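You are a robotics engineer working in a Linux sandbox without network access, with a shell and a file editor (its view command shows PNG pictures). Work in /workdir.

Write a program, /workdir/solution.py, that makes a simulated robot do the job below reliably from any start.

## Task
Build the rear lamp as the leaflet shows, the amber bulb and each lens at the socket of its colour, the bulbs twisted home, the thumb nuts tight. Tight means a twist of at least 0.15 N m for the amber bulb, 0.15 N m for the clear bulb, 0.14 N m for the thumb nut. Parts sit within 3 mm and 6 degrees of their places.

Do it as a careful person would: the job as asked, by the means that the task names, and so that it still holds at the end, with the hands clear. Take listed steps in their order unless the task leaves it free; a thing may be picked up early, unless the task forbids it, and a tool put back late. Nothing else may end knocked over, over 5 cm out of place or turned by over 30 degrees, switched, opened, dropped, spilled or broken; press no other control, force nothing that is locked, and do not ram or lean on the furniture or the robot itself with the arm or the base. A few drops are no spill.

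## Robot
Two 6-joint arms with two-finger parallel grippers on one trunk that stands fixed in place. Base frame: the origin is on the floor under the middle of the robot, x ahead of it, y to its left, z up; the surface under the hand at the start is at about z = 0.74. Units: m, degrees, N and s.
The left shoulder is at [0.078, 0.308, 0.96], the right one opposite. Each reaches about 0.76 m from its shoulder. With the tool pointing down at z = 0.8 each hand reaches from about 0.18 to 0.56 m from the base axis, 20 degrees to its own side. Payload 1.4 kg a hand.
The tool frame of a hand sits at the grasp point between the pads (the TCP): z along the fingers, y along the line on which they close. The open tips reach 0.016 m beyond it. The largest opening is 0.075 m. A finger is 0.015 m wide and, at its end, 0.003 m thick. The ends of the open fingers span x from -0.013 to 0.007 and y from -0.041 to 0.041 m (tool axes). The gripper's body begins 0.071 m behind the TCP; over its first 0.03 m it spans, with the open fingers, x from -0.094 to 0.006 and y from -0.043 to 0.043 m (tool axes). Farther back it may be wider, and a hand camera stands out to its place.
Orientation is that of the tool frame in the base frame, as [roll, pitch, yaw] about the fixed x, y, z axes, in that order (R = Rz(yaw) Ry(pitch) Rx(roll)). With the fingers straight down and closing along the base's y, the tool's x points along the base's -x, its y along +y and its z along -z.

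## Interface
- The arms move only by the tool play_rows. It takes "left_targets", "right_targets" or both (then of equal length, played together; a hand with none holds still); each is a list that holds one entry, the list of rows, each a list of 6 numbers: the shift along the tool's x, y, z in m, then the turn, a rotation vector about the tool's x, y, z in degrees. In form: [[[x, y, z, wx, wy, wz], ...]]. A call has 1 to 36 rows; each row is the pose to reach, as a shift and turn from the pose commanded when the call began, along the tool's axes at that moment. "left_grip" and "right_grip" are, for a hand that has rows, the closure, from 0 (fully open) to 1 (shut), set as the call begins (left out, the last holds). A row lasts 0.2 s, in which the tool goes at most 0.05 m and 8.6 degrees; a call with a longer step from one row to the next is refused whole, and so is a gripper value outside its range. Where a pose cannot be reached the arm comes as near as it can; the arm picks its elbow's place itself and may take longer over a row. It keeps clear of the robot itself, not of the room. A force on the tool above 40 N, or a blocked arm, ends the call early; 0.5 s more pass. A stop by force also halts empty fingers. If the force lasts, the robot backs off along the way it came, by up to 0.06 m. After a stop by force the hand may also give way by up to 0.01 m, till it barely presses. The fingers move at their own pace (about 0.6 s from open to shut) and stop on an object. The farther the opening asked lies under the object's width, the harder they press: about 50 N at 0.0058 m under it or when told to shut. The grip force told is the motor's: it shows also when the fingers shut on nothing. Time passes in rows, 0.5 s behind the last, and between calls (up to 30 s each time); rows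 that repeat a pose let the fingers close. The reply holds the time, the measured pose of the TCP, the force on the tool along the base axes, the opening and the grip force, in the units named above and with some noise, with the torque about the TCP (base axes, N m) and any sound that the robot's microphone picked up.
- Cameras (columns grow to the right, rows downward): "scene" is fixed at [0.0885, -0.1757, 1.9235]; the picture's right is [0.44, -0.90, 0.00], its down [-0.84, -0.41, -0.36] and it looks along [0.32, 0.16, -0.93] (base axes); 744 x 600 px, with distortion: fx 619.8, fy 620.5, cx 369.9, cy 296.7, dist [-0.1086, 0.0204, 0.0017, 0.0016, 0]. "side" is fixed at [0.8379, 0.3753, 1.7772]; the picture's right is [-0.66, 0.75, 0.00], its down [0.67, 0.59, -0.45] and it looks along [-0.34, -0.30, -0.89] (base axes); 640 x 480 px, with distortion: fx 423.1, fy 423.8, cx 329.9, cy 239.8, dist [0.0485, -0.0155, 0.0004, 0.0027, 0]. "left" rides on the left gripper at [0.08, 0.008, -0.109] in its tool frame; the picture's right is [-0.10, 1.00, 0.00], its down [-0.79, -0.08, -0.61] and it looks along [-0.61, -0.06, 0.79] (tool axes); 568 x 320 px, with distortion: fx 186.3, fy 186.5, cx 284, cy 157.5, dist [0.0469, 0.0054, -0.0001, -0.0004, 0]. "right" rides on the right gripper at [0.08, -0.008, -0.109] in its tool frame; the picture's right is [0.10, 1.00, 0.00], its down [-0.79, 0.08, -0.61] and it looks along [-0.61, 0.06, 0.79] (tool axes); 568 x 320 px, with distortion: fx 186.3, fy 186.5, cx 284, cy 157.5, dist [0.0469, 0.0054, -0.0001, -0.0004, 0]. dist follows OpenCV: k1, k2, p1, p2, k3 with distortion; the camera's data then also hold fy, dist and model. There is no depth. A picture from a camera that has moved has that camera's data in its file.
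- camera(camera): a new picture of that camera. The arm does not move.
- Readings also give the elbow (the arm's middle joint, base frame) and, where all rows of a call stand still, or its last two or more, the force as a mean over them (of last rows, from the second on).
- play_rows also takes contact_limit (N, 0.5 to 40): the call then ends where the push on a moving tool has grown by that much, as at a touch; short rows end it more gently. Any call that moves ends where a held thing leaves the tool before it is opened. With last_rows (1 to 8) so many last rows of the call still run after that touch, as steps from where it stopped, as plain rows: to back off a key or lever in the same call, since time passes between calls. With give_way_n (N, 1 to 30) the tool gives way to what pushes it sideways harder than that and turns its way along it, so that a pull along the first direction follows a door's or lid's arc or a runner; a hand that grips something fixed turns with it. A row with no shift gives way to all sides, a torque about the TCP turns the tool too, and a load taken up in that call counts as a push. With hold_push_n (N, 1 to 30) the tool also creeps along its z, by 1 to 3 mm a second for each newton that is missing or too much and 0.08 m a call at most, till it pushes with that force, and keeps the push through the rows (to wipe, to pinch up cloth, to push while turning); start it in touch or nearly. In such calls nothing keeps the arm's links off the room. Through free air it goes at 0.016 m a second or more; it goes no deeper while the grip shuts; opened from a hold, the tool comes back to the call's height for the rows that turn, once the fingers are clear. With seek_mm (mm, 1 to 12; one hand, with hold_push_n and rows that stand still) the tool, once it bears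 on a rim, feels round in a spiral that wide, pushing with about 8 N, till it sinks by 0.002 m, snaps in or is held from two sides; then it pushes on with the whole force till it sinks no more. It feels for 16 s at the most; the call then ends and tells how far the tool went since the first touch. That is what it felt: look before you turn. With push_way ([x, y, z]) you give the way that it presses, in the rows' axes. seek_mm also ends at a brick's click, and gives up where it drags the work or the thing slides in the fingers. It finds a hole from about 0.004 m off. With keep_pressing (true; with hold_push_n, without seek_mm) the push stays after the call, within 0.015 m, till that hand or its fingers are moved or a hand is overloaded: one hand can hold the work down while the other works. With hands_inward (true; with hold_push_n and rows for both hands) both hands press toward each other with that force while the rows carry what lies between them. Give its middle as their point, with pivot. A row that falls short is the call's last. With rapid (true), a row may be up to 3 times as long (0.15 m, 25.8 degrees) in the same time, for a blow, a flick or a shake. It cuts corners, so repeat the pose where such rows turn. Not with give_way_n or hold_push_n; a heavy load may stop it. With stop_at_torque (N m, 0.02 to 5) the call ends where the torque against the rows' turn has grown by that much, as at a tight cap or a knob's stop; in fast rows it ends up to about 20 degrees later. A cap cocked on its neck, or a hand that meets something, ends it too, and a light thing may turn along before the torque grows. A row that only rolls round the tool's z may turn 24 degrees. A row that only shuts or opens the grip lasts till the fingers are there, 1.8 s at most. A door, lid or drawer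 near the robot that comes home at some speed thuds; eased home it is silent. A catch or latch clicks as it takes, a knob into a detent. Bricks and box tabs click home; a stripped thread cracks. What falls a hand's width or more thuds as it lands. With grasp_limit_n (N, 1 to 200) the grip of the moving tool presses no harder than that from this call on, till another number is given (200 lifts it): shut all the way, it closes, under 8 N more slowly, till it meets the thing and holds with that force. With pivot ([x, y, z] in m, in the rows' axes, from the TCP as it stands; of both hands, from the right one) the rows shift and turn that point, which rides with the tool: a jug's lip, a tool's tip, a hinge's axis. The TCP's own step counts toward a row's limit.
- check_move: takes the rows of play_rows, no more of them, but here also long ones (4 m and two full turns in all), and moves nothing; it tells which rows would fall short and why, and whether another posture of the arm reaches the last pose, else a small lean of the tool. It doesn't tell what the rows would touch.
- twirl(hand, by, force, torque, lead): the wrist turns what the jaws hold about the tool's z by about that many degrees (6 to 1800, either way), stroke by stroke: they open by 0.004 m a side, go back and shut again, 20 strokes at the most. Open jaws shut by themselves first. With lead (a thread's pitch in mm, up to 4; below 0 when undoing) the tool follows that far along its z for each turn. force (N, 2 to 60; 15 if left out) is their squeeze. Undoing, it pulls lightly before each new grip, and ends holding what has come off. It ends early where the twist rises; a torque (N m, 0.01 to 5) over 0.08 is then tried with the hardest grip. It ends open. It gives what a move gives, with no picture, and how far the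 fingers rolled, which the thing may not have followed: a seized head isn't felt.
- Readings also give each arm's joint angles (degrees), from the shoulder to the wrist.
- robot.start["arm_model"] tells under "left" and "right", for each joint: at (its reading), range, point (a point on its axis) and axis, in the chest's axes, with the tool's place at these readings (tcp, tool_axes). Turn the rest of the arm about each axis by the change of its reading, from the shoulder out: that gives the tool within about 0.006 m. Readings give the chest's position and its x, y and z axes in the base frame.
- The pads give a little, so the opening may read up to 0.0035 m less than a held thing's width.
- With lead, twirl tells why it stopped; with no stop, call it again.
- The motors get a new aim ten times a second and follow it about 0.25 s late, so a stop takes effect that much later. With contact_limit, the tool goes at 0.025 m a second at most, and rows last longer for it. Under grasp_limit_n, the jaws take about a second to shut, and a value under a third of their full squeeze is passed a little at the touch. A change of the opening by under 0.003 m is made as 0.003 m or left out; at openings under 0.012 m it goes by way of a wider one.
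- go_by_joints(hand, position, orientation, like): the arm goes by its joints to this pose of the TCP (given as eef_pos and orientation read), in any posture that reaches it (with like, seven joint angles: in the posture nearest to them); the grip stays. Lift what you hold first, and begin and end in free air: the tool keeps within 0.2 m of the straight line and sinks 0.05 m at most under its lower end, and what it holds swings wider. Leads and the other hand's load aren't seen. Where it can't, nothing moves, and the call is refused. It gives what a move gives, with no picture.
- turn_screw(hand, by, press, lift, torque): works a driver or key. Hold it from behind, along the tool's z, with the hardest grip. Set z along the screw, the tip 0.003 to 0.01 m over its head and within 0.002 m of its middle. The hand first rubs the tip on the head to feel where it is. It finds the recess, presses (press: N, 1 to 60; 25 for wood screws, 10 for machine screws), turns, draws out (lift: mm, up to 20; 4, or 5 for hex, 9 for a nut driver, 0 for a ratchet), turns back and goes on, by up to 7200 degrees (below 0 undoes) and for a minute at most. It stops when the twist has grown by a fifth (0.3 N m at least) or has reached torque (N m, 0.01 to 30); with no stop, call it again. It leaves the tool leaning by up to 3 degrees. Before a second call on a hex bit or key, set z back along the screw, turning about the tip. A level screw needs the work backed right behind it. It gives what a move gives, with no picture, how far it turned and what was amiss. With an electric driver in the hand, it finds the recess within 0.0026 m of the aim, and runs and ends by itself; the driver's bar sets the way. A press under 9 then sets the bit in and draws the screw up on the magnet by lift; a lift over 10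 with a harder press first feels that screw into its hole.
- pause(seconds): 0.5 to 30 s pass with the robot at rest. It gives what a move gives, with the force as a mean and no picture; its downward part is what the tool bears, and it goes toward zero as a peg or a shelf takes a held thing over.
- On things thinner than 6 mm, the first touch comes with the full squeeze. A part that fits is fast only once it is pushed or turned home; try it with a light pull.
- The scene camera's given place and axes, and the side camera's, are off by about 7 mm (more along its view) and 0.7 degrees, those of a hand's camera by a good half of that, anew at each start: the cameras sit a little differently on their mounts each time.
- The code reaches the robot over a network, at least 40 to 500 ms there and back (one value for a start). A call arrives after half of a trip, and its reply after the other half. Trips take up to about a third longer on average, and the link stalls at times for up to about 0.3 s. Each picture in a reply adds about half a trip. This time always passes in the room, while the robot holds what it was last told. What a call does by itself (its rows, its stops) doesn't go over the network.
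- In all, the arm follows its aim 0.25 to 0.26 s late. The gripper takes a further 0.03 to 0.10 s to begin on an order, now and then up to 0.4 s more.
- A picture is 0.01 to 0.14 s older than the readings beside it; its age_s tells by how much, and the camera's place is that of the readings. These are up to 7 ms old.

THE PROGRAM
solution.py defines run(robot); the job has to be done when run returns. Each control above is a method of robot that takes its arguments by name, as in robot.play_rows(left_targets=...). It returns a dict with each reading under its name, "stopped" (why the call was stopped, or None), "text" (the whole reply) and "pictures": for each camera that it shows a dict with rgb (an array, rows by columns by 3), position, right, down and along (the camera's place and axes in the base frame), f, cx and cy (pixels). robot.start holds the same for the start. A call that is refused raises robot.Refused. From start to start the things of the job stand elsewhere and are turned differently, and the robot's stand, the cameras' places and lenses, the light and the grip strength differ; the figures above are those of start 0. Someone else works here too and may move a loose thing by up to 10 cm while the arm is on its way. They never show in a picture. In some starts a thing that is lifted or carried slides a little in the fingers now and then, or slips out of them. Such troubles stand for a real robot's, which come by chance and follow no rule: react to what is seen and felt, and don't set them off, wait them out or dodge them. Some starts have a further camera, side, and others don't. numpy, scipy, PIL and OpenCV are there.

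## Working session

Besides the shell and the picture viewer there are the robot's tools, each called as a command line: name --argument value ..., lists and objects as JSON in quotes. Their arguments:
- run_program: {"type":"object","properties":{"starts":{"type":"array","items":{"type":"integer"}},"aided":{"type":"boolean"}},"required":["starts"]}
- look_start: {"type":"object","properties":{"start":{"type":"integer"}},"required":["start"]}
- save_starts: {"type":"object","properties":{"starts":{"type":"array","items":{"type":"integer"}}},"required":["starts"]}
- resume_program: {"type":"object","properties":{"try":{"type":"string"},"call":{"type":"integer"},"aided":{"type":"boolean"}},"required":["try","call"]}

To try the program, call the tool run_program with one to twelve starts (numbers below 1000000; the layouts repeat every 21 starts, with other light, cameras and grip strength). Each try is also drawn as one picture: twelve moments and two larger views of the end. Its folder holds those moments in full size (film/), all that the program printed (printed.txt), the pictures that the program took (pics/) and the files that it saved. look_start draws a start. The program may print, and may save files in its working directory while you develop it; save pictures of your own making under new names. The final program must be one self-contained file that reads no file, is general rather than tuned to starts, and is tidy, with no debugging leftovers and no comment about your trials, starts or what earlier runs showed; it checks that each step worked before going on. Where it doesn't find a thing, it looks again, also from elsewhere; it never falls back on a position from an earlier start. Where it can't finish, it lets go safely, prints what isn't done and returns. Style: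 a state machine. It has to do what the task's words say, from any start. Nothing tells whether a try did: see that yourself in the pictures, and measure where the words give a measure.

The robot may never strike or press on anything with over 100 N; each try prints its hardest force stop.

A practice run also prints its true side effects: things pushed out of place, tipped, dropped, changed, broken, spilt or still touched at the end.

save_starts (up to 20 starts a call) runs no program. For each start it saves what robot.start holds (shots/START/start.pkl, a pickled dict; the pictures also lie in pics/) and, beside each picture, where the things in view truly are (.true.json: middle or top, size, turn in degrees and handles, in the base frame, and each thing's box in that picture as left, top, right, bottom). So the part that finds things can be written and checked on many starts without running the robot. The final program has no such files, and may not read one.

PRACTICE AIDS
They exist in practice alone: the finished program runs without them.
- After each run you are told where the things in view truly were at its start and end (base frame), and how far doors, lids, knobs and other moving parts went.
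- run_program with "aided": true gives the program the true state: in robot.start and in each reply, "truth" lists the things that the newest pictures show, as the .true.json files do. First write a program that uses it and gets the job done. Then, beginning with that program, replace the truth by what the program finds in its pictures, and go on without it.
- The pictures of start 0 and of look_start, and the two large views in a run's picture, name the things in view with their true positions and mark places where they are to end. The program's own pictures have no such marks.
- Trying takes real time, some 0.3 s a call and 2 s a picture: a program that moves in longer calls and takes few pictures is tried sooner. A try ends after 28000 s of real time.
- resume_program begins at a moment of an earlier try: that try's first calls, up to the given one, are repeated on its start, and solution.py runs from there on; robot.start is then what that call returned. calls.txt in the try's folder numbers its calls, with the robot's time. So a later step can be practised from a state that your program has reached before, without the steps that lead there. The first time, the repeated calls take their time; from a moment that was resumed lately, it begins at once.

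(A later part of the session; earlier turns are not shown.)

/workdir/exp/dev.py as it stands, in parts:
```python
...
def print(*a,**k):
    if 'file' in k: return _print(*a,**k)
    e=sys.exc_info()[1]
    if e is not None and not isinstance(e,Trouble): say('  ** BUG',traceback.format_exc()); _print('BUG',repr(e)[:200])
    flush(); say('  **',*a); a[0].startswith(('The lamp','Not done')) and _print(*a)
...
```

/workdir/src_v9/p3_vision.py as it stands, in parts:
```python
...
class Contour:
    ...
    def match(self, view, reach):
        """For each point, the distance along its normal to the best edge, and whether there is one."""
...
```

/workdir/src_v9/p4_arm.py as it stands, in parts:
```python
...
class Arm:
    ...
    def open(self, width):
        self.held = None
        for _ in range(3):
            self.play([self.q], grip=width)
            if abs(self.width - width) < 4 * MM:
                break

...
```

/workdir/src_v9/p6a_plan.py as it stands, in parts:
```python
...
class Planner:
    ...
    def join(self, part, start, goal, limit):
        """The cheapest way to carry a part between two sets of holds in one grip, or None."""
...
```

```bash
cd /workdir && cat build.py; cat src/p1_geom.py; sed -n '1,20p;85,214p' src/p2_shapes.py
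```

```text
import glob,sys
parts=[open(f).read() for f in sorted(glob.glob('/workdir/src/p*.py'))]
s=''.join(parts).rstrip()+'\n'
for f in sys.argv[1:]: s+='\n\n'+open(f).read()
open('/workdir/solution.py','w').write(s); compile(s,'solution.py','exec'); print(len(s.splitlines()),'lines')
"""Builds the rear lamp: reflectors, bulbs, seal, lenses, bezel and thumb nuts, in the leaflet's order."""
import collections
import enum
import functools
import itertools

import cv2
import numpy as np
from scipy.ndimage import map_coordinates
from scipy.spatial.transform import Rotation

# ---------------------------------------------------------------- geometry

MM = 0.001
BENCH = 0.74
UP = np.array([0.0, 0.0, 1.0])
rad, deg, norm = np.radians, np.degrees, np.linalg.norm


def rot(v):
    return cv2.Rodrigues(np.asarray(v, float))[0]


def rotvec(R):
    return Rotation.from_matrix(R).as_rotvec()


def rot_x(a):
    c, s = np.cos(a), np.sin(a)
    return np.array([[1, 0, 0], [0, c, -s], [0, s, c]])


def rot_y(a):
    c, s = np.cos(a), np.sin(a)
    return np.array([[c, 0, s], [0, 1, 0], [-s, 0, c]])


def rot_z(a):
    c, s = np.cos(a), np.sin(a)
    return np.array([[c, -s, 0], [s, c, 0], [0, 0, 1]])


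def pose(R=np.eye(3), p=(0, 0, 0)):
    T = np.eye(4)
    T[:3, :3], T[:3, 3] = R, p
    return T


def shift(x=0.0, y=0.0, z=0.0):
    return pose(p=(x, y, z))


def on_bench(x, y, yaw=0.0, height=0.0):
    return pose(rot_z(yaw), (x, y, BENCH + height))


def inv(T):
    return pose(T[:3, :3].T, -T[:3, :3].T @ T[:3, 3])


def apply(T, P):
    return np.asarray(P, float) @ T[:3, :3].T + T[:3, 3]


def at_places(P, places):
    """The points P of a thing on the bench, for each row x, y, yaw of places."""
    x, y, yaw = np.moveaxis(places[..., None], -2, 0)
    c, s = np.cos(yaw), np.sin(yaw)
    return np.stack([x + c * P[:, 0] - s * P[:, 1], y + s * P[:, 0] + c * P[:, 1], 0 * x + BENCH + P[:, 2]], -1)


def moved(T, d):
    """T shifted by d[:3] and turned about its own origin by d[3:], both in base axes."""
    out = T.copy()
    out[..., :3, :3], out[..., :3, 3] = rot(d[3:]) @ T[..., :3, :3], T[..., :3, 3] + d[:3]
    return out


def gap(A, B):
    """The d for which moved(A, d) is B."""
    return np.r_[B[:3, 3] - A[:3, 3], rotvec(B[:3, :3] @ A[:3, :3].T)]


def lever(r):
    """Carries a small shift and turn to a point that lies r from its centre."""
    A = np.eye(6)
    A[:3, 3:] = [[0, r[2], -r[1]], [-r[2], 0, r[0]], [r[1], -r[0], 0]]
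    return A


def unit(v):
    return v / (norm(v, axis=-1, keepdims=True) + 1e-12)


def heading(v):
    return np.arctan2(v[1], v[0])


def wrap(a):
    return (a + np.pi) % (2 * np.pi) - np.pi


def ramp(x, low, high):
    return np.clip((x - low) / (high - low), 0, 1)


def tilt_of(T):
    return np.arccos(np.clip(T[2, 2], -1, 1))


def spread(xy, z, tilt, yaw):
    """Covariance of a pose from its standard deviations in mm and degrees."""
    return np.diag(np.r_[xy * MM, xy * MM, z * MM, rad([tilt, tilt, yaw])] ** 2)


def box(xs, ys, zs, step=1000):
    """Points on the faces of a box that is given in mm."""
    axes = [np.linspace(a, b, int(np.ceil((b - a) / step)) + 1) for a, b in (xs, ys, zs)]
    P = np.array(list(itertools.product(*axes)))
    return P[((P == P.min(0)) | (P == P.max(0))).any(1)] * MM


# ---------------------------------------------------------------- kinematics

HANDS = ("left", "right")
SIDE = {"left": 1, "right": -1}
ARM_BASE = {hand: np.array([0.06, 0.3 * SIDE[hand], 0.96]) for hand in HANDS}
SHOULDER, UPPER_ARM, FOREARM, WRIST, ELBOW_BEND = 0.02, 0.264, 0.25224, 0.074, rad(13.763)
WRIST_TO_TCP = np.array([0.044, 0.0, 0.1663])
JOINT_LOW = rad([-145, -85, 21, -85, -85, -115])
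JOINT_HIGH = rad([145, 115, 170, 86, 85, 115])
OPENING = 0.075


def forward(hand, q):
    """Nominal tool pose, and the places of shoulder, elbow and both wrist joints."""
    R = rot_z(q[0])
    shoulder = ARM_BASE[hand] + R[:, 0] * SHOULDER
    elbow = shoulder + (R @ rot_y(q[1]))[:, 2] * UPPER_ARM
    pitch = elbow + (R @ rot_y(q[1] + q[2] - ELBOW_BEND))[:, 2] * FOREARM
    R = R @ rot_y(q[1] + q[2] + q[3])
    wrist = pitch + R[:, 2] * WRIST
    R = R @ rot_x(q[4]) @ rot_z(q[5])
    return pose(R, wrist + R @ WRIST_TO_TCP), (shoulder, elbow, pitch, wrist)


def inverse(hand, T):
    """Nominal joint angles for a tool pose, or for a stack of them; NaN beyond the arm's length."""
    R = T[..., :3, :3]
    w = T[..., :3, 3] - R @ WRIST_TO_TCP - ARM_BASE[hand]
    swing = np.arctan2(w[..., 1], w[..., 0])
    c, s = np.cos(swing)[..., None], np.sin(swing)[..., None]
    ahead, across = c * R[..., 0, :] + s * R[..., 1, :], c * R[..., 1, :] - s * R[..., 0, :]
    pitch = np.arctan2(ahead[..., 2], R[..., 2, 2]) % (2 * np.pi)
    x = np.hypot(w[..., 0], w[..., 1]) - SHOULDER - WRIST * np.sin(pitch)
    z = w[..., 2] - WRIST * np.cos(pitch)
    c = (x * x + z * z - UPPER_ARM ** 2 - FOREARM ** 2) / (2 * UPPER_ARM * FOREARM)
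    bend = np.arccos(np.where(np.abs(c) <= 1, c, np.nan))
    lift = np.arctan2(x, z) - np.arctan2(FOREARM * np.sin(bend), UPPER_ARM + FOREARM * c)
    elbow = bend + ELBOW_BEND
    return np.stack([swing, lift, elbow, pitch - lift - elbow, np.arcsin(np.clip(-across[..., 2], -1, 1)),
                     np.arctan2(across[..., 0], across[..., 1])], -1)


def pointing_down(yaw, lean=0.0, towards=0.0):
    """Tool axes with the camera looking along yaw, and the fingers leant by lean towards a heading."""
    axis = np.array([np.sin(towards), -np.cos(towards), 0.0])
    return rot(axis * lean) @ rot_z(yaw) @ np.diag([-1.0, 1.0, -1.0])


# ---------------------------------------------------------------- shapes

# How the inside of an edge differs from its outside in a picture, and in which of a view's channels that may show.
DARK, BRIGHT, BLUE, WARM, SHINY, ANY, GREY = range(7)
CHANNELS = {DARK: [0], BRIGHT: [1], BLUE: [2], WARM: [3], SHINY: [1, 2], ANY: [4, 5, 6], GREY: [7]}


def edge_set(points, steps, outward, tone):
    """Rows of: point, step along the edge, direction out of the material, tone."""
    return np.c_[points, steps, outward, np.full(len(points), tone)]


def circle(r, z, tone, x=0.0, inward=False):
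    n = int(np.clip(2 * np.pi * r / (2 * MM), 16, 64))
    a = np.arange(n) * 2 * np.pi / n
    out = np.c_[np.cos(a), np.sin(a), 0 * a]
    return edge_set(out * r + (x, 0, z), np.cross(UP, out) * 2 * np.pi * r / n, -out if inward else out, tone)


class Lathe:
        rim = self.outline(0 if tone is None else tone)
        self.cloud = np.vstack([rim[::3, :3], rim[::3, :3] + UP * self.height])
        self.rim = np.vstack([rim[:0 if tone is None else None]]
                             + [circle(r * MM, 0, t, x * MM, True) for x, r, t in holes if t is not None])

    def outline(self, tone):
        arc = circle(self.corner, 0, tone)
        arc = arc[np.abs(arc[:, 6:8]).min(1) > 0.01]
        arc[:, :2] += np.sign(arc[:, 6:8]) * (self.half - self.corner)
        found = [arc]
        for axis, sign in itertools.product((0, 1), (1, -1)):
            span = 2 * (self.half[axis] - self.corner)
            n = int(np.ceil(span / (4 * MM)))
            along, out = np.eye(3)[axis], sign * np.eye(3)[1 - axis]
            points = np.outer((np.arange(n) + 0.5) / n - 0.5, along * span) + out * self.half[1 - axis]
            found.append(edge_set(points, np.tile(along * span / n, (n, 1)), np.tile(out, (n, 1)), tone))
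        return np.vstack(found)

    def distance(self, P):
        d = np.abs(P[..., :2]) - (self.half - self.corner)
        side = norm(np.maximum(d, 0), axis=-1) + np.minimum(d.max(-1), 0) - self.corner
        for x, r in self.holes:
            side = np.maximum(side, r - np.hypot(P[..., 0] - x, P[..., 1]))
        side, end = side + self.fillet, np.maximum(-P[..., 2], P[..., 2] - self.height) + self.fillet
        return np.where((side > 0) & (end > 0), np.hypot(side, end), np.maximum(side, end)) - self.fillet

    def edges(self, eye):
        E = self.rim.copy()
        out, up = unit(np.c_[((eye - E[:, :3]) * E[:, 6:9]).sum(1), np.full(len(E), eye[2])]).T
        E[:, 2] = np.where(out > 0, *self.levels) + self.fillet * (np.sign(out) - out)
        E[:, :3] += E[:, 6:9] * self.fillet * (up - 1)[:, None]
        return E[out > 0.15] if self.covered else E


PITCH, STUD_X = 74, 138
SOCKETS, STUDS = np.array([-PITCH, 0, PITCH]) * MM, np.array([-STUD_X, STUD_X]) * MM
GLOBE = 37 * MM


def openings(r, tone, stud_r=None, stud_tone=None):
    return ([(x, r, tone) for x in (-PITCH, 0, PITCH)]
            + [(x, stud_r, stud_tone) for x in (-STUD_X, STUD_X) if stud_r])


def lens_shape(tone):
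    return Lathe([(33, 0), (33, 3), (29, 3.1), (27, 27), (24, 28), (23, 32), (17, 35), (6, 38)], tone)


def bulb_shape(tone):
    return Lathe([(7.5, 0), (7.5, 18), (7.7, 21), (9.6, 27), (12.2, 32.5), (13, 37), (12.3, 41.2), (10.2, 45),
                  (7, 48), (3, 49.7)], tone, seen_from=19, clear=True)


HOUSING = Slab(306, 80, 25, 30, DARK, openings(22, None), fillet=3)
SOCKET = Lathe([(11, 0), (11, 26.5)], bore=[(7.7, 0), (7.7, 26.5)],
               rings=[(11.1, 26.5, BRIGHT, False), (7.5, 26.5, BRIGHT, True)])
STUD = Lathe([(3, 33), (3, 47.5), (2, 49)], BRIGHT)
GLAND = Slab(16, 14, 2, 20)
BOWL = [(15, 0), (22, 22.9), (27, 23), (27, 32)]
BORE = [(11.5, 0), (15, 1), (22, 23), (23.5, 32)]
RIM = [(24.4, 31.3, ANY, True), (26.9, 31.3, SHINY, False)]
REFLECTOR = Lathe(BOWL, bore=BORE, rings=RIM + [(11.2, 1, DARK, True), (13.4, 2, DARK, False)])
REFLECTOR_WALL = Lathe(BOWL, ANY, clear=True)
SEAL = Slab(306, 80, 25, 2, BLUE, openings(27.2, BLUE, 7, BLUE))
BEZEL = Slab(306, 80, 25, 6, ANY, openings(30.2, ANY, 4), seen_at=4.5)
LENS = {"amber": lens_shape(WARM), "red": lens_shape(WARM), "clear": lens_shape(ANY)}
BULB = {"amber": bulb_shape(WARM), "clear": bulb_shape(ANY)}
# A chrome cap mirrors the bench at its sides, and shows mostly by a grey stripe along its middle.
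BULB_CAP = {"amber": [Lathe([(7.5, 0), (7.5, 17.5)], ANY, rings=[(7, 18, BRIGHT, False)])],
            "clear": [Lathe([(7.5, 0), (7.5, 17.5)], ANY, rings=[(7, 18, ANY, False)], clear=True)]
                     + [Lathe([(5, 2), (5, 17)], GREY)] * 2}
NUT = Lathe([(7.8, 0), (7.8, 2.95), (9.7, 3), (9.7, 13), (8.5, 14)], DARK)
# What shows reliably of these shapes in the lamp, and once the seal is on.
FITTED = {REFLECTOR: Lathe(BOWL, bore=BORE, rings=[(24.4, 31.3, BRIGHT, True), (27, 31.3, SHINY, False)])}
SEALED = {HOUSING: Slab(306, 80, 25, 30, DARK, fillet=3, covered=True),
          REFLECTOR: Lathe(BOWL, rings=[(27, 31.3, BLUE, True)]),
          SEAL: Slab(306, 80, 25, 2, BLUE),
          BEZEL: Slab(306, 80, 25, 6, ANY, seen_at=4.5)}
BULB_BLOCK = Slab(170, 40, 4, 16, WARM, [(x, 8.5, DARK) for x in (-55, 0, 55)])
REFLECTOR_BLOCK = Slab(236, 50, 6, 8, WARM)
PEG = Lathe([(11, 8), (11, 14)])
REST_SPINE, REST_BAR = Slab(244, 30, 1, 8), Slab(9, 88, 1, 17)
LEAFLET_FOOT, LEAFLET_SHEET = Slab(4, 440, 1, 2), Slab(315, 440, 1, 2)

# A finger, level by level from its tip: z, the x of its sloping back, and its thickness (mm).
FINGER = np.array([(16, -7, 2.2), (8, -13, 3.8), (0, -19, 6), (-10, -28, 8.5), (-20, -38, 11), (-30, -47, 14.5),
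                   (-40, -57, 18.5), (-50, -72, 24), (-58, -94, 28), (-71, -94, 28)]) * MM
FINGER_FRONT = 6.5 * MM
TIP = np.array([(FINGER_FRONT, 0, FINGER[0, 0]), (FINGER[0, 1], 0, FINGER[0, 0])])


def finger_corners(width, sign):
    return np.array([[(x, sign * (width / 2 + t), z) for x in (FINGER_FRONT, back) for t in (0, thick)]
                     for z, back, thick in FINGER])


@functools.cache
def gripper_cloud(millimetres):
    """Points on fingers, body and camera in the tool frame, at an opening."""
    camera = pose(rot_y(-np.arctan2(0.61, 0.79)), (0.08, 0, -0.109))
    points = [box((-94, 6), (-45, 45), (-101, -71), 15), box((-74, -14), (-30, 30), (-170, -110), 20),
              apply(camera, box((-10, 10), (-26, 26), (-21, 0), 11)), box((0, 60), (-10, 10), (-135, -120), 20)]
    for z in np.r_[16:-12:-4, -12:-72:-10] * MM:
        back, thick = (np.interp(-z, -FINGER[:, 0], FINGER[:, k]) for k in (1, 2))
        xs = np.linspace(back, FINGER_FRONT, 4 if z > -0.02 else 7)
        points.append([(x, sign * (millimetres * MM / 2 + t), z) for x in xs for t in (0, thick) for sign in (1, -1)])
    return np.vstack(points)


class Fingers:
    """The outline that the open fingers show to their own camera, in the tool frame: up the outer edge, over the
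    tip and down the inner edge, as x, distance from the pad's face and z (mm)."""
    CORNERS = np.array([(6.5, 15.1, -30), (6.5, 7.5, -12), (6.5, 5.1, 1.1), (6.5, 2.8, 14), (5.2, 3.2, 16.5),
                        (6.9, 0, 14.1), (-3.3, 0, 14.7), (-13, 0.5, 8), (-28, 1.1, -10), (-47, 2.6, -30)]) * MM
    clear = True

    def __init__(self):
        found = []
        for sign in (1, -1):
            for i, (a, b) in enumerate(itertools.pairwise((self.CORNERS + (0, OPENING / 2, 0)) * (1, sign, 1))):
                n = int(np.ceil(norm(b - a) / (2 * MM)))
                out = (1, 0, 1) if i == 4 else (0, sign if i < 4 else -sign, 0)
                points = a + np.outer((np.arange(n) + 0.5) / n, b - a)
                found.append(edge_set(points, np.tile((b - a) / n, (n, 1)), np.tile(out, (n, 1)), DARK))
        self.outline = np.vstack(found)

    def edges(self, eye):
        return self.outline
```

```bash
cd /workdir && cat src/p4b_survey.py src/p6b_drag.py; python3 build.py; awk 'length>120{c++} END{print c, "lines over 120"}' solution.py; awk '{if(length>m)m=length} END{print m}' solution.py; python3 -m pyflakes solution.py 2>&1 | head
```

```text
# ---------------------------------------------------------------- finding things on the bench

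class Overview:
    """Tells the stuffs in a picture by their colour against the bench, and finds things by their plan."""
    NEAR, REACHED, FAR, WIDE = 0.15, 0.83, 0.95, 0.8

    def __init__(self, view):
        self.view = view
        light, red, blue = view.against_bench
        grey = ramp(blue, 0.015, 0.05) * ramp(np.abs(red), 0.25, 0.12)
        self.stuffs = {
            "bench": ramp(np.abs(light), 0.35, 0.25) * ramp(np.hypot(red, blue), 0.08, 0.05),
            "black": ramp(light, -0.4, -0.65) * grey,
            "blue": ramp(red, -0.3, -0.6) * ramp(blue, 0.25, 0.45),
            "grey": grey * ramp(light, -0.7, -0.45),
            "clear": grey * ramp(light, -0.3, -0.12),
            "wood": ramp(red, 0.08, 0.15) * ramp(red, 0.45, 0.35) * ramp(blue, -0.15, -0.25),
            "amber": ramp(red, 0.33, 0.42) * ramp(blue, -0.45, -0.65),
            "red": ramp(red, 0.5, 0.8) * ramp(blue, -0.6, -0.3),
            "chrome": np.maximum(ramp(light, -0.25, -0.45), grey * ramp(light, 0, -0.2))
                      * ramp(blue, -0.3, -0.15) * ramp(np.abs(red), 0.35, 0.2)}
        self.stuffs.update(other=1 - self.stuffs["bench"], metal=np.maximum(self.stuffs["chrome"], self.stuffs["grey"]))
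        self.free = self.tops = 1 - view.blind

    def grid(self, step, height):
        x, y = np.meshgrid(np.arange(self.NEAR, self.FAR, step), np.arange(-self.WIDE, self.WIDE, step), indexing="ij")
        return np.dstack([x, y, np.full_like(x, BENCH + height)])

    def sample(self, stuff, P):
        u = self.view.project(P).astype(np.float32)
        return cv2.remap(self.stuffs[stuff] * self.free, u[..., 0], u[..., 1], cv2.INTER_LINEAR)

    def mean(self, stuff, P, places):
        """The share of a stuff at the points P of a thing, for each of its places x, y, yaw."""
        u = self.view.project(at_places(P, places)).astype(np.float32)
        return cv2.remap(self.stuffs[stuff], u[..., 0], u[..., 1], cv2.INTER_LINEAR).mean(1)

    def bench_edges(self):
        """The x of the bench's front, and the y of its right and its left end."""
        P = self.grid(2 * MM, 0)
        xs, ys, bench = P[:, 0, 0], P[0, :, 1], self.sample("bench", P)
        front = xs[np.argmax(cv2.blur(bench[:, np.abs(ys) < 0.45], (1, 3)).mean(1) > 0.4)]
        inside = ys[bench[(xs > front) & (xs < front + 0.4)].mean(0) > 0.4]
        return front, inside[0], inside[-1]

    def cover(self, P, margin=1, inside=True):
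        """Rules out the part of the picture that the points span, or all but that part."""
        hull = cv2.convexHull(np.round(self.view.project(P)).astype(np.int32))
        mask = cv2.polylines(cv2.fillConvexPoly(np.zeros_like(self.free), hull, 1), [hull], True, 1, 2 * margin + 1)
        self.free = self.free * (mask != inside)

    def find(self, stuff, shape, poses, height, allowed=None):
        """The best score for the section of a shape at a height, in one of the poses about the origin, and its pose."""
        long = shape.radius > 0.08
        step = 4 * MM if long else 2 * MM
        P = self.grid(step, height)
        plan, n = self.sample(stuff, P), int((shape.radius + 0.02) / step)
        x, y = np.mgrid[-n:n + 1, -n:n + 1] * step
        barred = P[..., 0] > self.REACHED if allowed is None else ~allowed(P)
        found = []
        for T in poses:
            local = apply(inv(T), np.dstack([x, y, np.full_like(x, BENCH + height)]))
            d = shape.distance(local)
            within, around = d < -0.5 * MM, (d > 3 * MM) & (d < 10 * MM)
            ends = np.abs(local[..., 0]) > shape.half[0] - shape.corner / 2 if long else x > 0
            kernel = within / within.sum() - sum(side / side.sum() for side in (around & ends, around & ~ends)) / 2
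            score = np.where(barred, -1, cv2.filter2D(plan, -1, kernel, borderType=cv2.BORDER_REPLICATE))
            i = np.unravel_index(score.argmax(), score.shape)
            found.append((score[i], shift(*P[i][:2]) @ T))
        return max(found, key=lambda option: option[0])


# ---------------------------------------------------------------- planning where the housing goes

def place_of(T):
    return np.array([T[0, 3], T[1, 3], heading(T[:3, 0])])


def trailed(places, stud, pull):
    """Where the housing gets to when a stud is pulled by a vector: its other stud follows like a trailer's axle."""
    way, length = np.arctan2(pull[..., 1], pull[..., 0]), norm(pull, axis=-1)
    flip = np.where(stud > 0, 0, np.pi)
    off = 2 * np.arctan(np.tan(wrap(places[..., 2] + flip - way) / 2) * np.exp(-length / np.ptp(STUDS)))
    before, after = places[..., 2], way + off - flip
    return np.stack([places[..., 0] + pull[..., 0] + stud * (np.cos(before) - np.cos(after)),
                     places[..., 1] + pull[..., 1] + stud * (np.sin(before) - np.sin(after)), after], -1)


class Haul:
    """Plans pulls at the studs that bring the housing to where the hands can turn its bulbs and nuts."""
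    AXES = np.array([(x, 0, 0) for x in np.r_[STUDS, SOCKETS]])
    DISCS = np.array([(x, y, 0) for x in np.linspace(-0.128, 0.128, 7) for y in (-0.015, 0.015)]
                     + [(0.108, 0.029, 0), (-0.108, -0.029, 0)])
    PULLS = np.array([(s * np.cos(a), s * np.sin(a)) for a in rad(np.arange(0, 360, 15))
                      for s in (0.025, 0.05, 0.08, 0.11, 0.15, 0.2, 0.26)])
    PULL_COST, CLEARING_COST = 1.2, 1.5

    def __init__(self, world):
        self.world, self.here, self.planner = world, place_of(world.housing.T), Planner(world)
        loose = [t for t in world.things(world.housing) if t.parent is None]
        self.small = [t for t in loose if t in world.small_parts]
        self.floor = Floor([t.cloud() for t in loose if t not in self.small])
        self.bases = np.array([apply(arm.foot(arm.errors), ARM_BASE[arm.hand])[:2] for arm in world.arms])
        self.plates = [(plate, self.holds(plate)) for plate in (world.seal, world.bezel) if plate.parent is None]

    def holds(self, plate):
        """The grips in which a plate can be picked up: cost, arm and tool."""
        planner = Planner(self.world, plate, self.world.housing, *self.small)
        found = [(grip.cost + planner.cheapest(arm, plate.T @ plate.spins @ grip.tool, plate.opening)[0], arm, grip.tool)
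                 for arm in self.world.arms for grip in plate.grips]
        return [hold for hold in found if hold[0] < np.inf]

    def reach(self, P):
        return norm(P[..., None, :2] - self.bases, axis=-1)

    def awkwardness(self, places):
        """How hard the work on the housing is at each of the places."""
        axes = at_places(self.AXES, places)
        cost = np.interp(self.reach(axes).min(-1), (0.18, 0.25, 0.45, 0.48, 0.51, 0.54, 0.9), (5, 0, 0, 0.4, 2, 6, 20))
        cost = cost.sum(-1) + 0.6 * ramp(axes[:, :2, 0] - self.world.edges[0], 0.07, 0.015).sum(-1)
        for plate, holds in self.plates:
            if holds:
                goals = np.array([on_bench(*place, plate.aim) for place in places])[:, None] @ END_FOR_END
                ways = np.min([hold + self.planner.strain(arm, goals @ tool).min(1) for hold, arm, tool in holds], 0)
                cost += np.minimum(ways - min(hold[0] for hold in holds), 10)
        return cost

    def nearness(self, places):
        """How far the housing keeps from fixed things and from the front edge, and from each small part."""
        fixed = self.floor.room(at_places(self.DISCS, places)).min(-1) - 0.025
        edge = at_places(self.AXES[:2], places)[..., 0].min(-1) - self.world.edges[0] - 0.012
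        d = np.array([t.middle()[:2] for t in self.small]).reshape(-1, 2) - places[..., None, :2]
        c, s = np.cos(places[..., 2:]), np.sin(places[..., 2:])
        out = np.maximum(np.abs([c * d[..., 0] + s * d[..., 1], c * d[..., 1] - s * d[..., 0]])
                         - np.reshape((0.128, 0.02), (2,) + (1,) * places.ndim), 0)
        return np.minimum(fixed, edge), norm(out, axis=0) - 0.025 - np.array([t.shape.radius for t in self.small])

    def plan(self):
        """The pulls as (stud, vector), the places passed, and the small parts in their way."""
        room, rooms = self.nearness(self.here)
        tightest, nearest = min(room - 3 * MM, 4 * MM), np.minimum(rooms - 3 * MM, 12 * MM)
        beam = [(0.0, self.here, np.zeros(len(self.small), bool), [])]
        best = (self.awkwardness(self.here[None])[0], beam[0])
        moves = [(stud, pull) for stud in STUDS for pull in self.PULLS]
        studs, pulls = (np.array(column) for column in zip(*moves))
        for _ in range(4):
            grown = {}
            for cost, place, blockers, way in beam:
                start = at_places(self.AXES[:2], place)[(studs > 0).astype(int), :2]
                ends = self.reach(np.array([start, start + pulls]))
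                reach = np.where(ends.min(0) > 0.22, ends.max(0), np.inf).min(-1)
                push = -(pulls * (start - place[:2])).sum(1) / STUDS[1]
                passed = trailed(place, studs[:, None], pulls[:, None] * np.linspace(0.125, 1, 8)[:, None])
                room, rooms = self.nearness(passed)
                hit = blockers | (rooms < nearest).any(1)
                costs = (cost + self.PULL_COST + self.CLEARING_COST * (hit.sum(1) - blockers.sum()) + 2 * norm(pulls, axis=1)
                         + 2 * ramp(reach, 0.58, 0.67) + 15 * np.maximum(push, 0) + 2 * ramp(room, 0.022, 0).mean(1))
                for i in np.nonzero((reach < 0.67) & (push < 0.09) & (room.min(1) > tightest) & (costs < best[0]))[0]:
                    key = tuple(np.round(passed[i, -1] / (0.02, 0.02, 0.12)))
                    if key not in grown or costs[i] < grown[key][0]:
                        grown[key] = costs[i], passed[i, -1], hit[i], way + [(*moves[i], passed[i])]
            if not grown:
                break
            nodes = list(grown.values())
            totals = np.array([node[0] for node in nodes]) + self.awkwardness(np.array([node[1] for node in nodes]))
            beam = [nodes[i] for i in np.argsort(totals)[:80]]
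            best = min(best, (totals.min(), beam[0]), key=lambda option: option[0])
        _, _, blockers, way = best[1]
        return way, [t for t, hit in zip(self.small, blockers) if hit]


2764 lines
15 lines over 120
126
python3.13: No module named pyflakes
```

```bash
cd /workdir && python3 - <<'E'
import glob,re
for kind in ('bulb','nut'):
  for f in sorted(glob.glob('runs/084_*/log.txt')):
    cur=None; last=None; out=[]
    for l in open(f):
        if re.match(r'[A-Z]{3,}',l):
            if cur and last and kind in cur: out.append(last)
            cur=l if l.startswith('TURN') else None; last=None
        elif l.startswith('  torque'):
            t=l.split(); k=t.index('w'); last=' '.join(t[1:k][-(8 if kind=='bulb' else 9):])+f' ({t[-1]})'
    print(f[9:16],' | '.join(out))
E
awk 'length>120{print FILENAME":"FNR": "$0}' src/p*.py
```

```text
start53 6 15 17 15 20 23 20 39 (96) | 2 13 12 17 20 22 20 38 (92) | 3 7 6 7 15 19 19 52 (94)
start54 3 10 11 14 10 22 22 62 (94) | 5 6 8 8 15 21 24 67 (94) | 6 7 2 10 18 25 22 62 (94)
start58 6 5 5 4 17 23 23 58 (94) | 5 10 6 13 18 20 23 48 (94) | 1 8 7 9 15 21 22 54 (94)
start60 6 11 12 14 19 16 18 46 (92) | 5 8 5 9 18 25 15 43 (94) | 5 10 3 12 17 18 19 47 (94)
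start65 1 7 5 8 18 21 21 32 (94) | 6 10 5 12 17 24 21 55 (94) | 6 9 7 9 18 23 23 60 (94)
start68 4 7 3 8 20 25 23 45 (94) | 2 7 4 5 18 16 15 65 (94) | 4 2 5 7 15 20 21 41 (94)
start71 4 8 9 12 23 25 21 37 (94) | 4 6 10 15 11 20 20 53 (94) | 5 10 4 12 23 24 23 53 (94)
start72 7 3 8 12 15 20 20 44 (98) | 7 4 6 12 18 22 21 36 (94) | 7 5 7 14 22 20 23 65 (94)
start76 2 3 9 7 17 20 20 39 (94) | 12 13 14 17 20 19 21 41 (96) | 4 6 7 11 18 20 21 44 (94)
start77 5 5 5 5 15 21 20 40 (94) | 2 3 4 9 17 22 21 43 (94) | 3 3 7 7 20 19 21 58 (94)
start83 5 8 10 9 20 23 21 53 (94) | 9 5 4 10 16 44 (96) | 4 6 7 9 21 18 23 40 (94)
start99 
start53 3 12 10 23 25 30 (2170) | 7 12 17 21 24 30 24 28 34 (2182)
start54 8 14 20 31 34 40 (2170) | 6 4 12 16 20 23 28 34 (2188)
start58 7 5 13 24 32 35 (2180) | 3 21 30 (2148)
start60 2 25 32 (2148) | 1 25 31 (2148)
start65 5 23 28 31 45 (2156) | 5 24 25 27 34 (2156)
start68 4 11 19 24 27 32 (2170) | 14 14 20 14 20 26 30 32 45 (2190)
start71 7 9 9 11 19 25 29 34 (2198) | 9 15 14 14 21 24 23 29 31 (2193)
start72 -1 13 16 15 22 29 (2160) | 3 10 20 24 30 (2166)
start76 4 16 24 30 31 (2156) | 4 2 6 9 12 26 32 28 37 (2172)
start77 3 14 16 18 25 27 34 (2164) | 3 15 19 24 30 (2156)
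start83 4 8 11 20 25 30 39 (2184) | 7 11 19 21 17 16 24 27 37 (2203)
start99 
src/p3_vision.py:97:             found.append(np.c_[apply(A, E[:, :3]), E[:, 3:6] @ R, E[:, 6:9] @ R, E[:, 9], np.full(len(E), 0.4 if i else 1)])
src/p3_vision.py:170:         fall[:, rows] = np.clip(edge_step(kind, steps), -0.3, 4) * view.suits(kind, u[:, rows] - normal[rows] * (1 + step))
src/p5a_parts.py:225:                 found += [Stance(seat, self.in_seat, 0.0), self.stance(shift(z=0.01) @ seat, spread(4, 7, lean, 1), 0.1)]
src/p5a_parts.py:238:     usual_grips = [Grip(pinch_above((5 * MM * ramp(p, 38, 60), 0, 21.5 * MM), p), (p / 30) ** 2) for p in range(-45, 61, 5)]
src/p5b_world.py:9:         self.cameras = [FixedCamera(robot, name, belief) for name in ("scene", "side") if name in robot.start["pictures"]]
src/p5b_world.py:35:         places = STUDS if isinstance(part, Nut) else [sockets["red"], sockets["clear"]] if isinstance(part, Bulb) else SOCKETS
src/p5b_world.py:72:         """Takes a part that is found in a free seat, or near enough to be rubbed in, as seated, unless that was in vain."""
src/p6a_plan.py:78:             self.cost[hold], self.spin[hold] = self.planner.roomiest(self.poses[hold[1]], self.strain[hold], self.opening)
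src/p6b_drag.py:37:         found = [(grip.cost + planner.cheapest(arm, plate.T @ plate.spins @ grip.tool, plate.opening)[0], arm, grip.tool)
src/p6b_drag.py:84:                 costs = (cost + self.PULL_COST + self.CLEARING_COST * (hit.sum(1) - blockers.sum()) + 2 * norm(pulls, axis=1)
src/p7_hands.py:150:         """A lens that is held on edge by its flange swivels upright in a light grip, as that edge drags on the bench."""
src/p7_hands.py:411:             options.append((cost + max(planner.crowding(T, 0.02) for T in poses) if cost < 9 else np.inf, arm, pitch, yaw))
src/p8_job.py:50:             seen = sorted((t for t in long if t.status > Status.LOST), key=lambda t: norm(t.middle() - ARM_BASE[arm.hand]))
src/p8_job.py:130:             if min((hold[0] for hold in holds), default=np.inf) > 7.5 + plate.moves and plate.moves < 6 and not plate.fallen:
src/p8_job.py:175:                     or any(self.move_away(part, lenient=lenient) for part in loose if part.is_toppled() and part.moves < 6)):
```

```bash
cd /workdir && awk 'length>120{print FILENAME":"FNR": "$0}' src/p*.py; wc -l src/p*.py; cat build.py
```

```text
src/p3_vision.py:97:             found.append(np.c_[apply(A, E[:, :3]), E[:, 3:6] @ R, E[:, 6:9] @ R, E[:, 9], np.full(len(E), 0.4 if i else 1)])
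src/p3_vision.py:170:         fall[:, rows] = np.clip(edge_step(kind, steps), -0.3, 4) * view.suits(kind, u[:, rows] - normal[rows] * (1 + step))
src/p5a_parts.py:225:                 found += [Stance(seat, self.in_seat, 0.0), self.stance(shift(z=0.01) @ seat, spread(4, 7, lean, 1), 0.1)]
src/p5a_parts.py:238:     usual_grips = [Grip(pinch_above((5 * MM * ramp(p, 38, 60), 0, 21.5 * MM), p), (p / 30) ** 2) for p in range(-45, 61, 5)]
src/p5b_world.py:9:         self.cameras = [FixedCamera(robot, name, belief) for name in ("scene", "side") if name in robot.start["pictures"]]
src/p5b_world.py:35:         places = STUDS if isinstance(part, Nut) else [sockets["red"], sockets["clear"]] if isinstance(part, Bulb) else SOCKETS
src/p5b_world.py:72:         """Takes a part that is found in a free seat, or near enough to be rubbed in, as seated, unless that was in vain."""
src/p6a_plan.py:78:             self.cost[hold], self.spin[hold] = self.planner.roomiest(self.poses[hold[1]], self.strain[hold], self.opening)
src/p6b_drag.py:37:         found = [(grip.cost + planner.cheapest(arm, plate.T @ plate.spins @ grip.tool, plate.opening)[0], arm, grip.tool)
src/p6b_drag.py:84:                 costs = (cost + self.PULL_COST + self.CLEARING_COST * (hit.sum(1) - blockers.sum()) + 2 * norm(pulls, axis=1)
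src/p7_hands.py:150:         """A lens that is held on edge by its flange swivels upright in a light grip, as that edge drags on the bench."""
src/p7_hands.py:411:             options.append((cost + max(planner.crowding(T, 0.02) for T in poses) if cost < 9 else np.inf, arm, pitch, yaw))
src/p8_job.py:50:             seen = sorted((t for t in long if t.status > Status.LOST), key=lambda t: norm(t.middle() - ARM_BASE[arm.hand]))
src/p8_job.py:130:             if min((hold[0] for hold in holds), default=np.inf) > 7.5 + plate.moves and plate.moves < 6 and not plate.fallen:
src/p8_job.py:175:                     or any(self.move_away(part, lenient=lenient) for part in loose if part.is_toppled() and part.moves < 6)):
   170 src/p1_geom.py
   214 src/p2_shapes.py
   332 src/p3_vision.py
   277 src/p4_arm.py
    72 src/p4b_survey.py
   404 src/p5a_parts.py
   258 src/p5b_world.py
   230 src/p6a_plan.py
    99 src/p6b_drag.py
   436 src/p7_hands.py
   272 src/p8_job.py
  2764 total
import glob,sys
parts=[open(f).read() for f in sorted(glob.glob('/workdir/src/p*.py'))]
s=''.join(parts).rstrip()+'\n'
for f in sys.argv[1:]: s+='\n\n'+open(f).read()
open('/workdir/solution.py','w').write(s); compile(s,'solution.py','exec'); print(len(s.splitlines()),'lines')
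```

```bash
cd /workdir && for s in "p3_vision 94 99" "p3_vision 166 172" "p5a_parts 222 227" "p5a_parts 236 241" "p5b_world 6 11" "p5b_world 33 37" "p5b_world 70 75" "p6a_plan 75 80" "p6b_drag 35 40" "p6b_drag 82 87" "p7_hands 148 152" "p7_hands 407 413" "p8_job 47 52" "p8_job 127 133" "p8_job 171 177"; do set -- $s; echo "--- $s"; sed -n "$2,$3p" src/$1.py; done; cat ed.py
```

```text
--- p3_vision 94 99
        found = []
        for i, (shape, A) in enumerate(placed):
            E, R = shape.edges(apply(inv(A), eye)), A[:3, :3].T
            found.append(np.c_[apply(A, E[:, :3]), E[:, 3:6] @ R, E[:, 6:9] @ R, E[:, 9], np.full(len(E), 0.4 if i else 1)])
        E = np.vstack(found)
        E = E[view.shows(E[:, :3])]
--- p3_vision 166 172
    fall = np.zeros(x.shape)
    for kind in np.unique(tone):
        rows = tone == kind
        steps = [-(slopes[c, y[:, rows], x[:, rows]] * normal[rows]).sum(-1) for c in CHANNELS[kind]]
        fall[:, rows] = np.clip(edge_step(kind, steps), -0.3, 4) * view.suits(kind, u[:, rows] - normal[rows] * (1 + step))
    merit = np.where(view.blind[y, x] | (x != u[..., 0]) | (y != u[..., 1]), 0.2, fall / (1 + np.abs(fall)))
    score = merit @ weight / weight.sum() - 0.004 * (grid ** 2).sum(1)
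--- p5a_parts 222 227
            seat = self.over_seat(world.housing, self.seat, x)
            if norm(seat[:2, 3] - self.middle()[:2]) < 0.04:
                lean = min(15, deg(8 * MM / self.shape.radius))
                found += [Stance(seat, self.in_seat, 0.0), self.stance(shift(z=0.01) @ seat, spread(4, 7, lean, 1), 0.1)]
        return found

--- p5a_parts 236 241
    tippy, side_tilt, steady_tilt = True, 62.5, 12
    # Flat grips reach past its middle, lest it squirt away. At the end of an arm's reach it is taken by its wall.
    usual_grips = [Grip(pinch_above((5 * MM * ramp(p, 38, 60), 0, 21.5 * MM), p), (p / 30) ** 2) for p in range(-45, 61, 5)]
    usual_grips += [Grip(pinch_above(np.array([-short, side, 25]) * MM, p), 4 + short / 4, True)
                    for p, short in ((54, 3), (57, 5), (60, 7), (61.5, 9), (63, 11)) for side in (22, -22)]
    rescue_grips = capsized_grips(REFLECTOR, 2 * MM)
--- p5b_world 6 11
    def __init__(self, robot):
        self.belief = belief = Belief()
        self.arms = [Arm(robot, hand, belief) for hand in HANDS]
        self.cameras = [FixedCamera(robot, name, belief) for name in ("scene", "side") if name in robot.start["pictures"]]
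        self.housing, self.seal, self.bezel = Housing(belief), Seal(belief), Bezel(belief)
        self.leaflet = Leaflet(belief)
--- p5b_world 33 37
        if isinstance(part, Lens) or isinstance(part, Bulb) and part.colour == "amber":
            return [sockets[part.colour]]
        places = STUDS if isinstance(part, Nut) else [sockets["red"], sockets["clear"]] if isinstance(part, Bulb) else SOCKETS
        taken = [t.seat_x for t in self.small_parts if type(t) is type(part) and t.status >= Status.SEATED]
        return [x for x in places if x not in taken]
--- p5b_world 70 75

    def notice_seated(self, part):
        """Takes a part that is found in a free seat, or near enough to be rubbed in, as seated, unless that was in vain."""
        near = 0.025 if part.may_be_rubbed() else 6 * MM if part.most_turn else SEAT_TOLERANCE
        for x in self.seats(part) if part.nudges < max(4, part.most_nudges) else ():
            seat = part.over_seat(self.housing, part.seat, x)
--- p6a_plan 75 80

    def work_out(self, hold):
        if hold not in self.spin:
            self.cost[hold], self.spin[hold] = self.planner.roomiest(self.poses[hold[1]], self.strain[hold], self.opening)


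--- p6b_drag 35 40
        """The grips in which a plate can be picked up: cost, arm and tool."""
        planner = Planner(self.world, plate, self.world.housing, *self.small)
        found = [(grip.cost + planner.cheapest(arm, plate.T @ plate.spins @ grip.tool, plate.opening)[0], arm, grip.tool)
                 for arm in self.world.arms for grip in plate.grips]
        return [hold for hold in found if hold[0] < np.inf]

--- p6b_drag 82 87
                room, rooms = self.nearness(passed)
                hit = blockers | (rooms < nearest).any(1)
                costs = (cost + self.PULL_COST + self.CLEARING_COST * (hit.sum(1) - blockers.sum()) + 2 * norm(pulls, axis=1)
                         + 2 * ramp(reach, 0.58, 0.67) + 15 * np.maximum(push, 0) + 2 * ramp(room, 0.022, 0).mean(1))
                for i in np.nonzero((reach < 0.67) & (push < 0.09) & (room.min(1) > tightest) & (costs < best[0]))[0]:
                    key = tuple(np.round(passed[i, -1] / (0.02, 0.02, 0.12)))
--- p7_hands 148 152

    def fold_down(self, lens):
        """A lens that is held on edge by its flange swivels upright in a light grip, as that edge drags on the bench."""
        arm = self.arm
        arm.shut(12)
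--- p7_hands 407 413
        for arm, pitch, turn in itertools.product(world.arms, range(0, 56, 5), rad([0, -30, 30])):
            yaw = heading(apply(housing.T, (stud, 0, 0)) + np.r_[pull / 2, 0] - ARM_BASE[arm.hand]) + turn
            poses = np.array(steps) @ tool(pitch, yaw)
            cost = planner.strain(arm, poses).max() + (pitch / 35) ** 2 + abs(turn)
            options.append((cost + max(planner.crowding(T, 0.02) for T in poses) if cost < 9 else np.inf, arm, pitch, yaw))
        cost, arm, pitch, yaw = min(options, key=lambda option: option[0])
        if cost == np.inf:
--- p8_job 47 52
            if any(item.status == Status.LOST for item in long):
                w.survey(camera)
        for arm in w.arms:
            seen = sorted((t for t in long if t.status > Status.LOST), key=lambda t: norm(t.middle() - ARM_BASE[arm.hand]))
            hits = 0
            for item in sorted(seen[:2], key=lambda t: t is w.bezel):
--- p8_job 127 133
        away, or pulls at a stud."""
        haul = Haul(self.world)
        for plate, holds in haul.plates:
            if min((hold[0] for hold in holds), default=np.inf) > 7.5 + plate.moves and plate.moves < 6 and not plate.fallen:
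                plate.moves += 1
                self.hands.draw_near(plate)
                return State.CHOOSE
--- p8_job 171 177
                self.fits_left = 2 * self.hands.pick_up(self.item, way)
                return State.FIT if self.fits_left else State.CHOOSE
            if (any(self.move_away(part, (), goal, lenient=lenient) for part, _, goal in tasks)
                    or not lenient and any(self.clear_for(*task) for task in tasks)
                    or any(self.move_away(part, lenient=lenient) for part in loose if part.is_toppled() and part.moves < 6)):
                return State.CHOOSE
        self.housing_placed, self.item.status, self.setbacks = False, Status.SPOTTED, self.setbacks + 3
import glob
def sub(old,new,count=1):
    hits=[f for f in glob.glob('/workdir/src/p*.py')+['/workdir/exp/dev.py'] if old in open(f).read()]
    assert len(hits)==1,(old[:60],hits)
    s=open(hits[0]).read(); assert count==0 or s.count(old)==count,(old[:60],s.count(old))
    open(hits[0],'w').write(s.replace(old,new))
```

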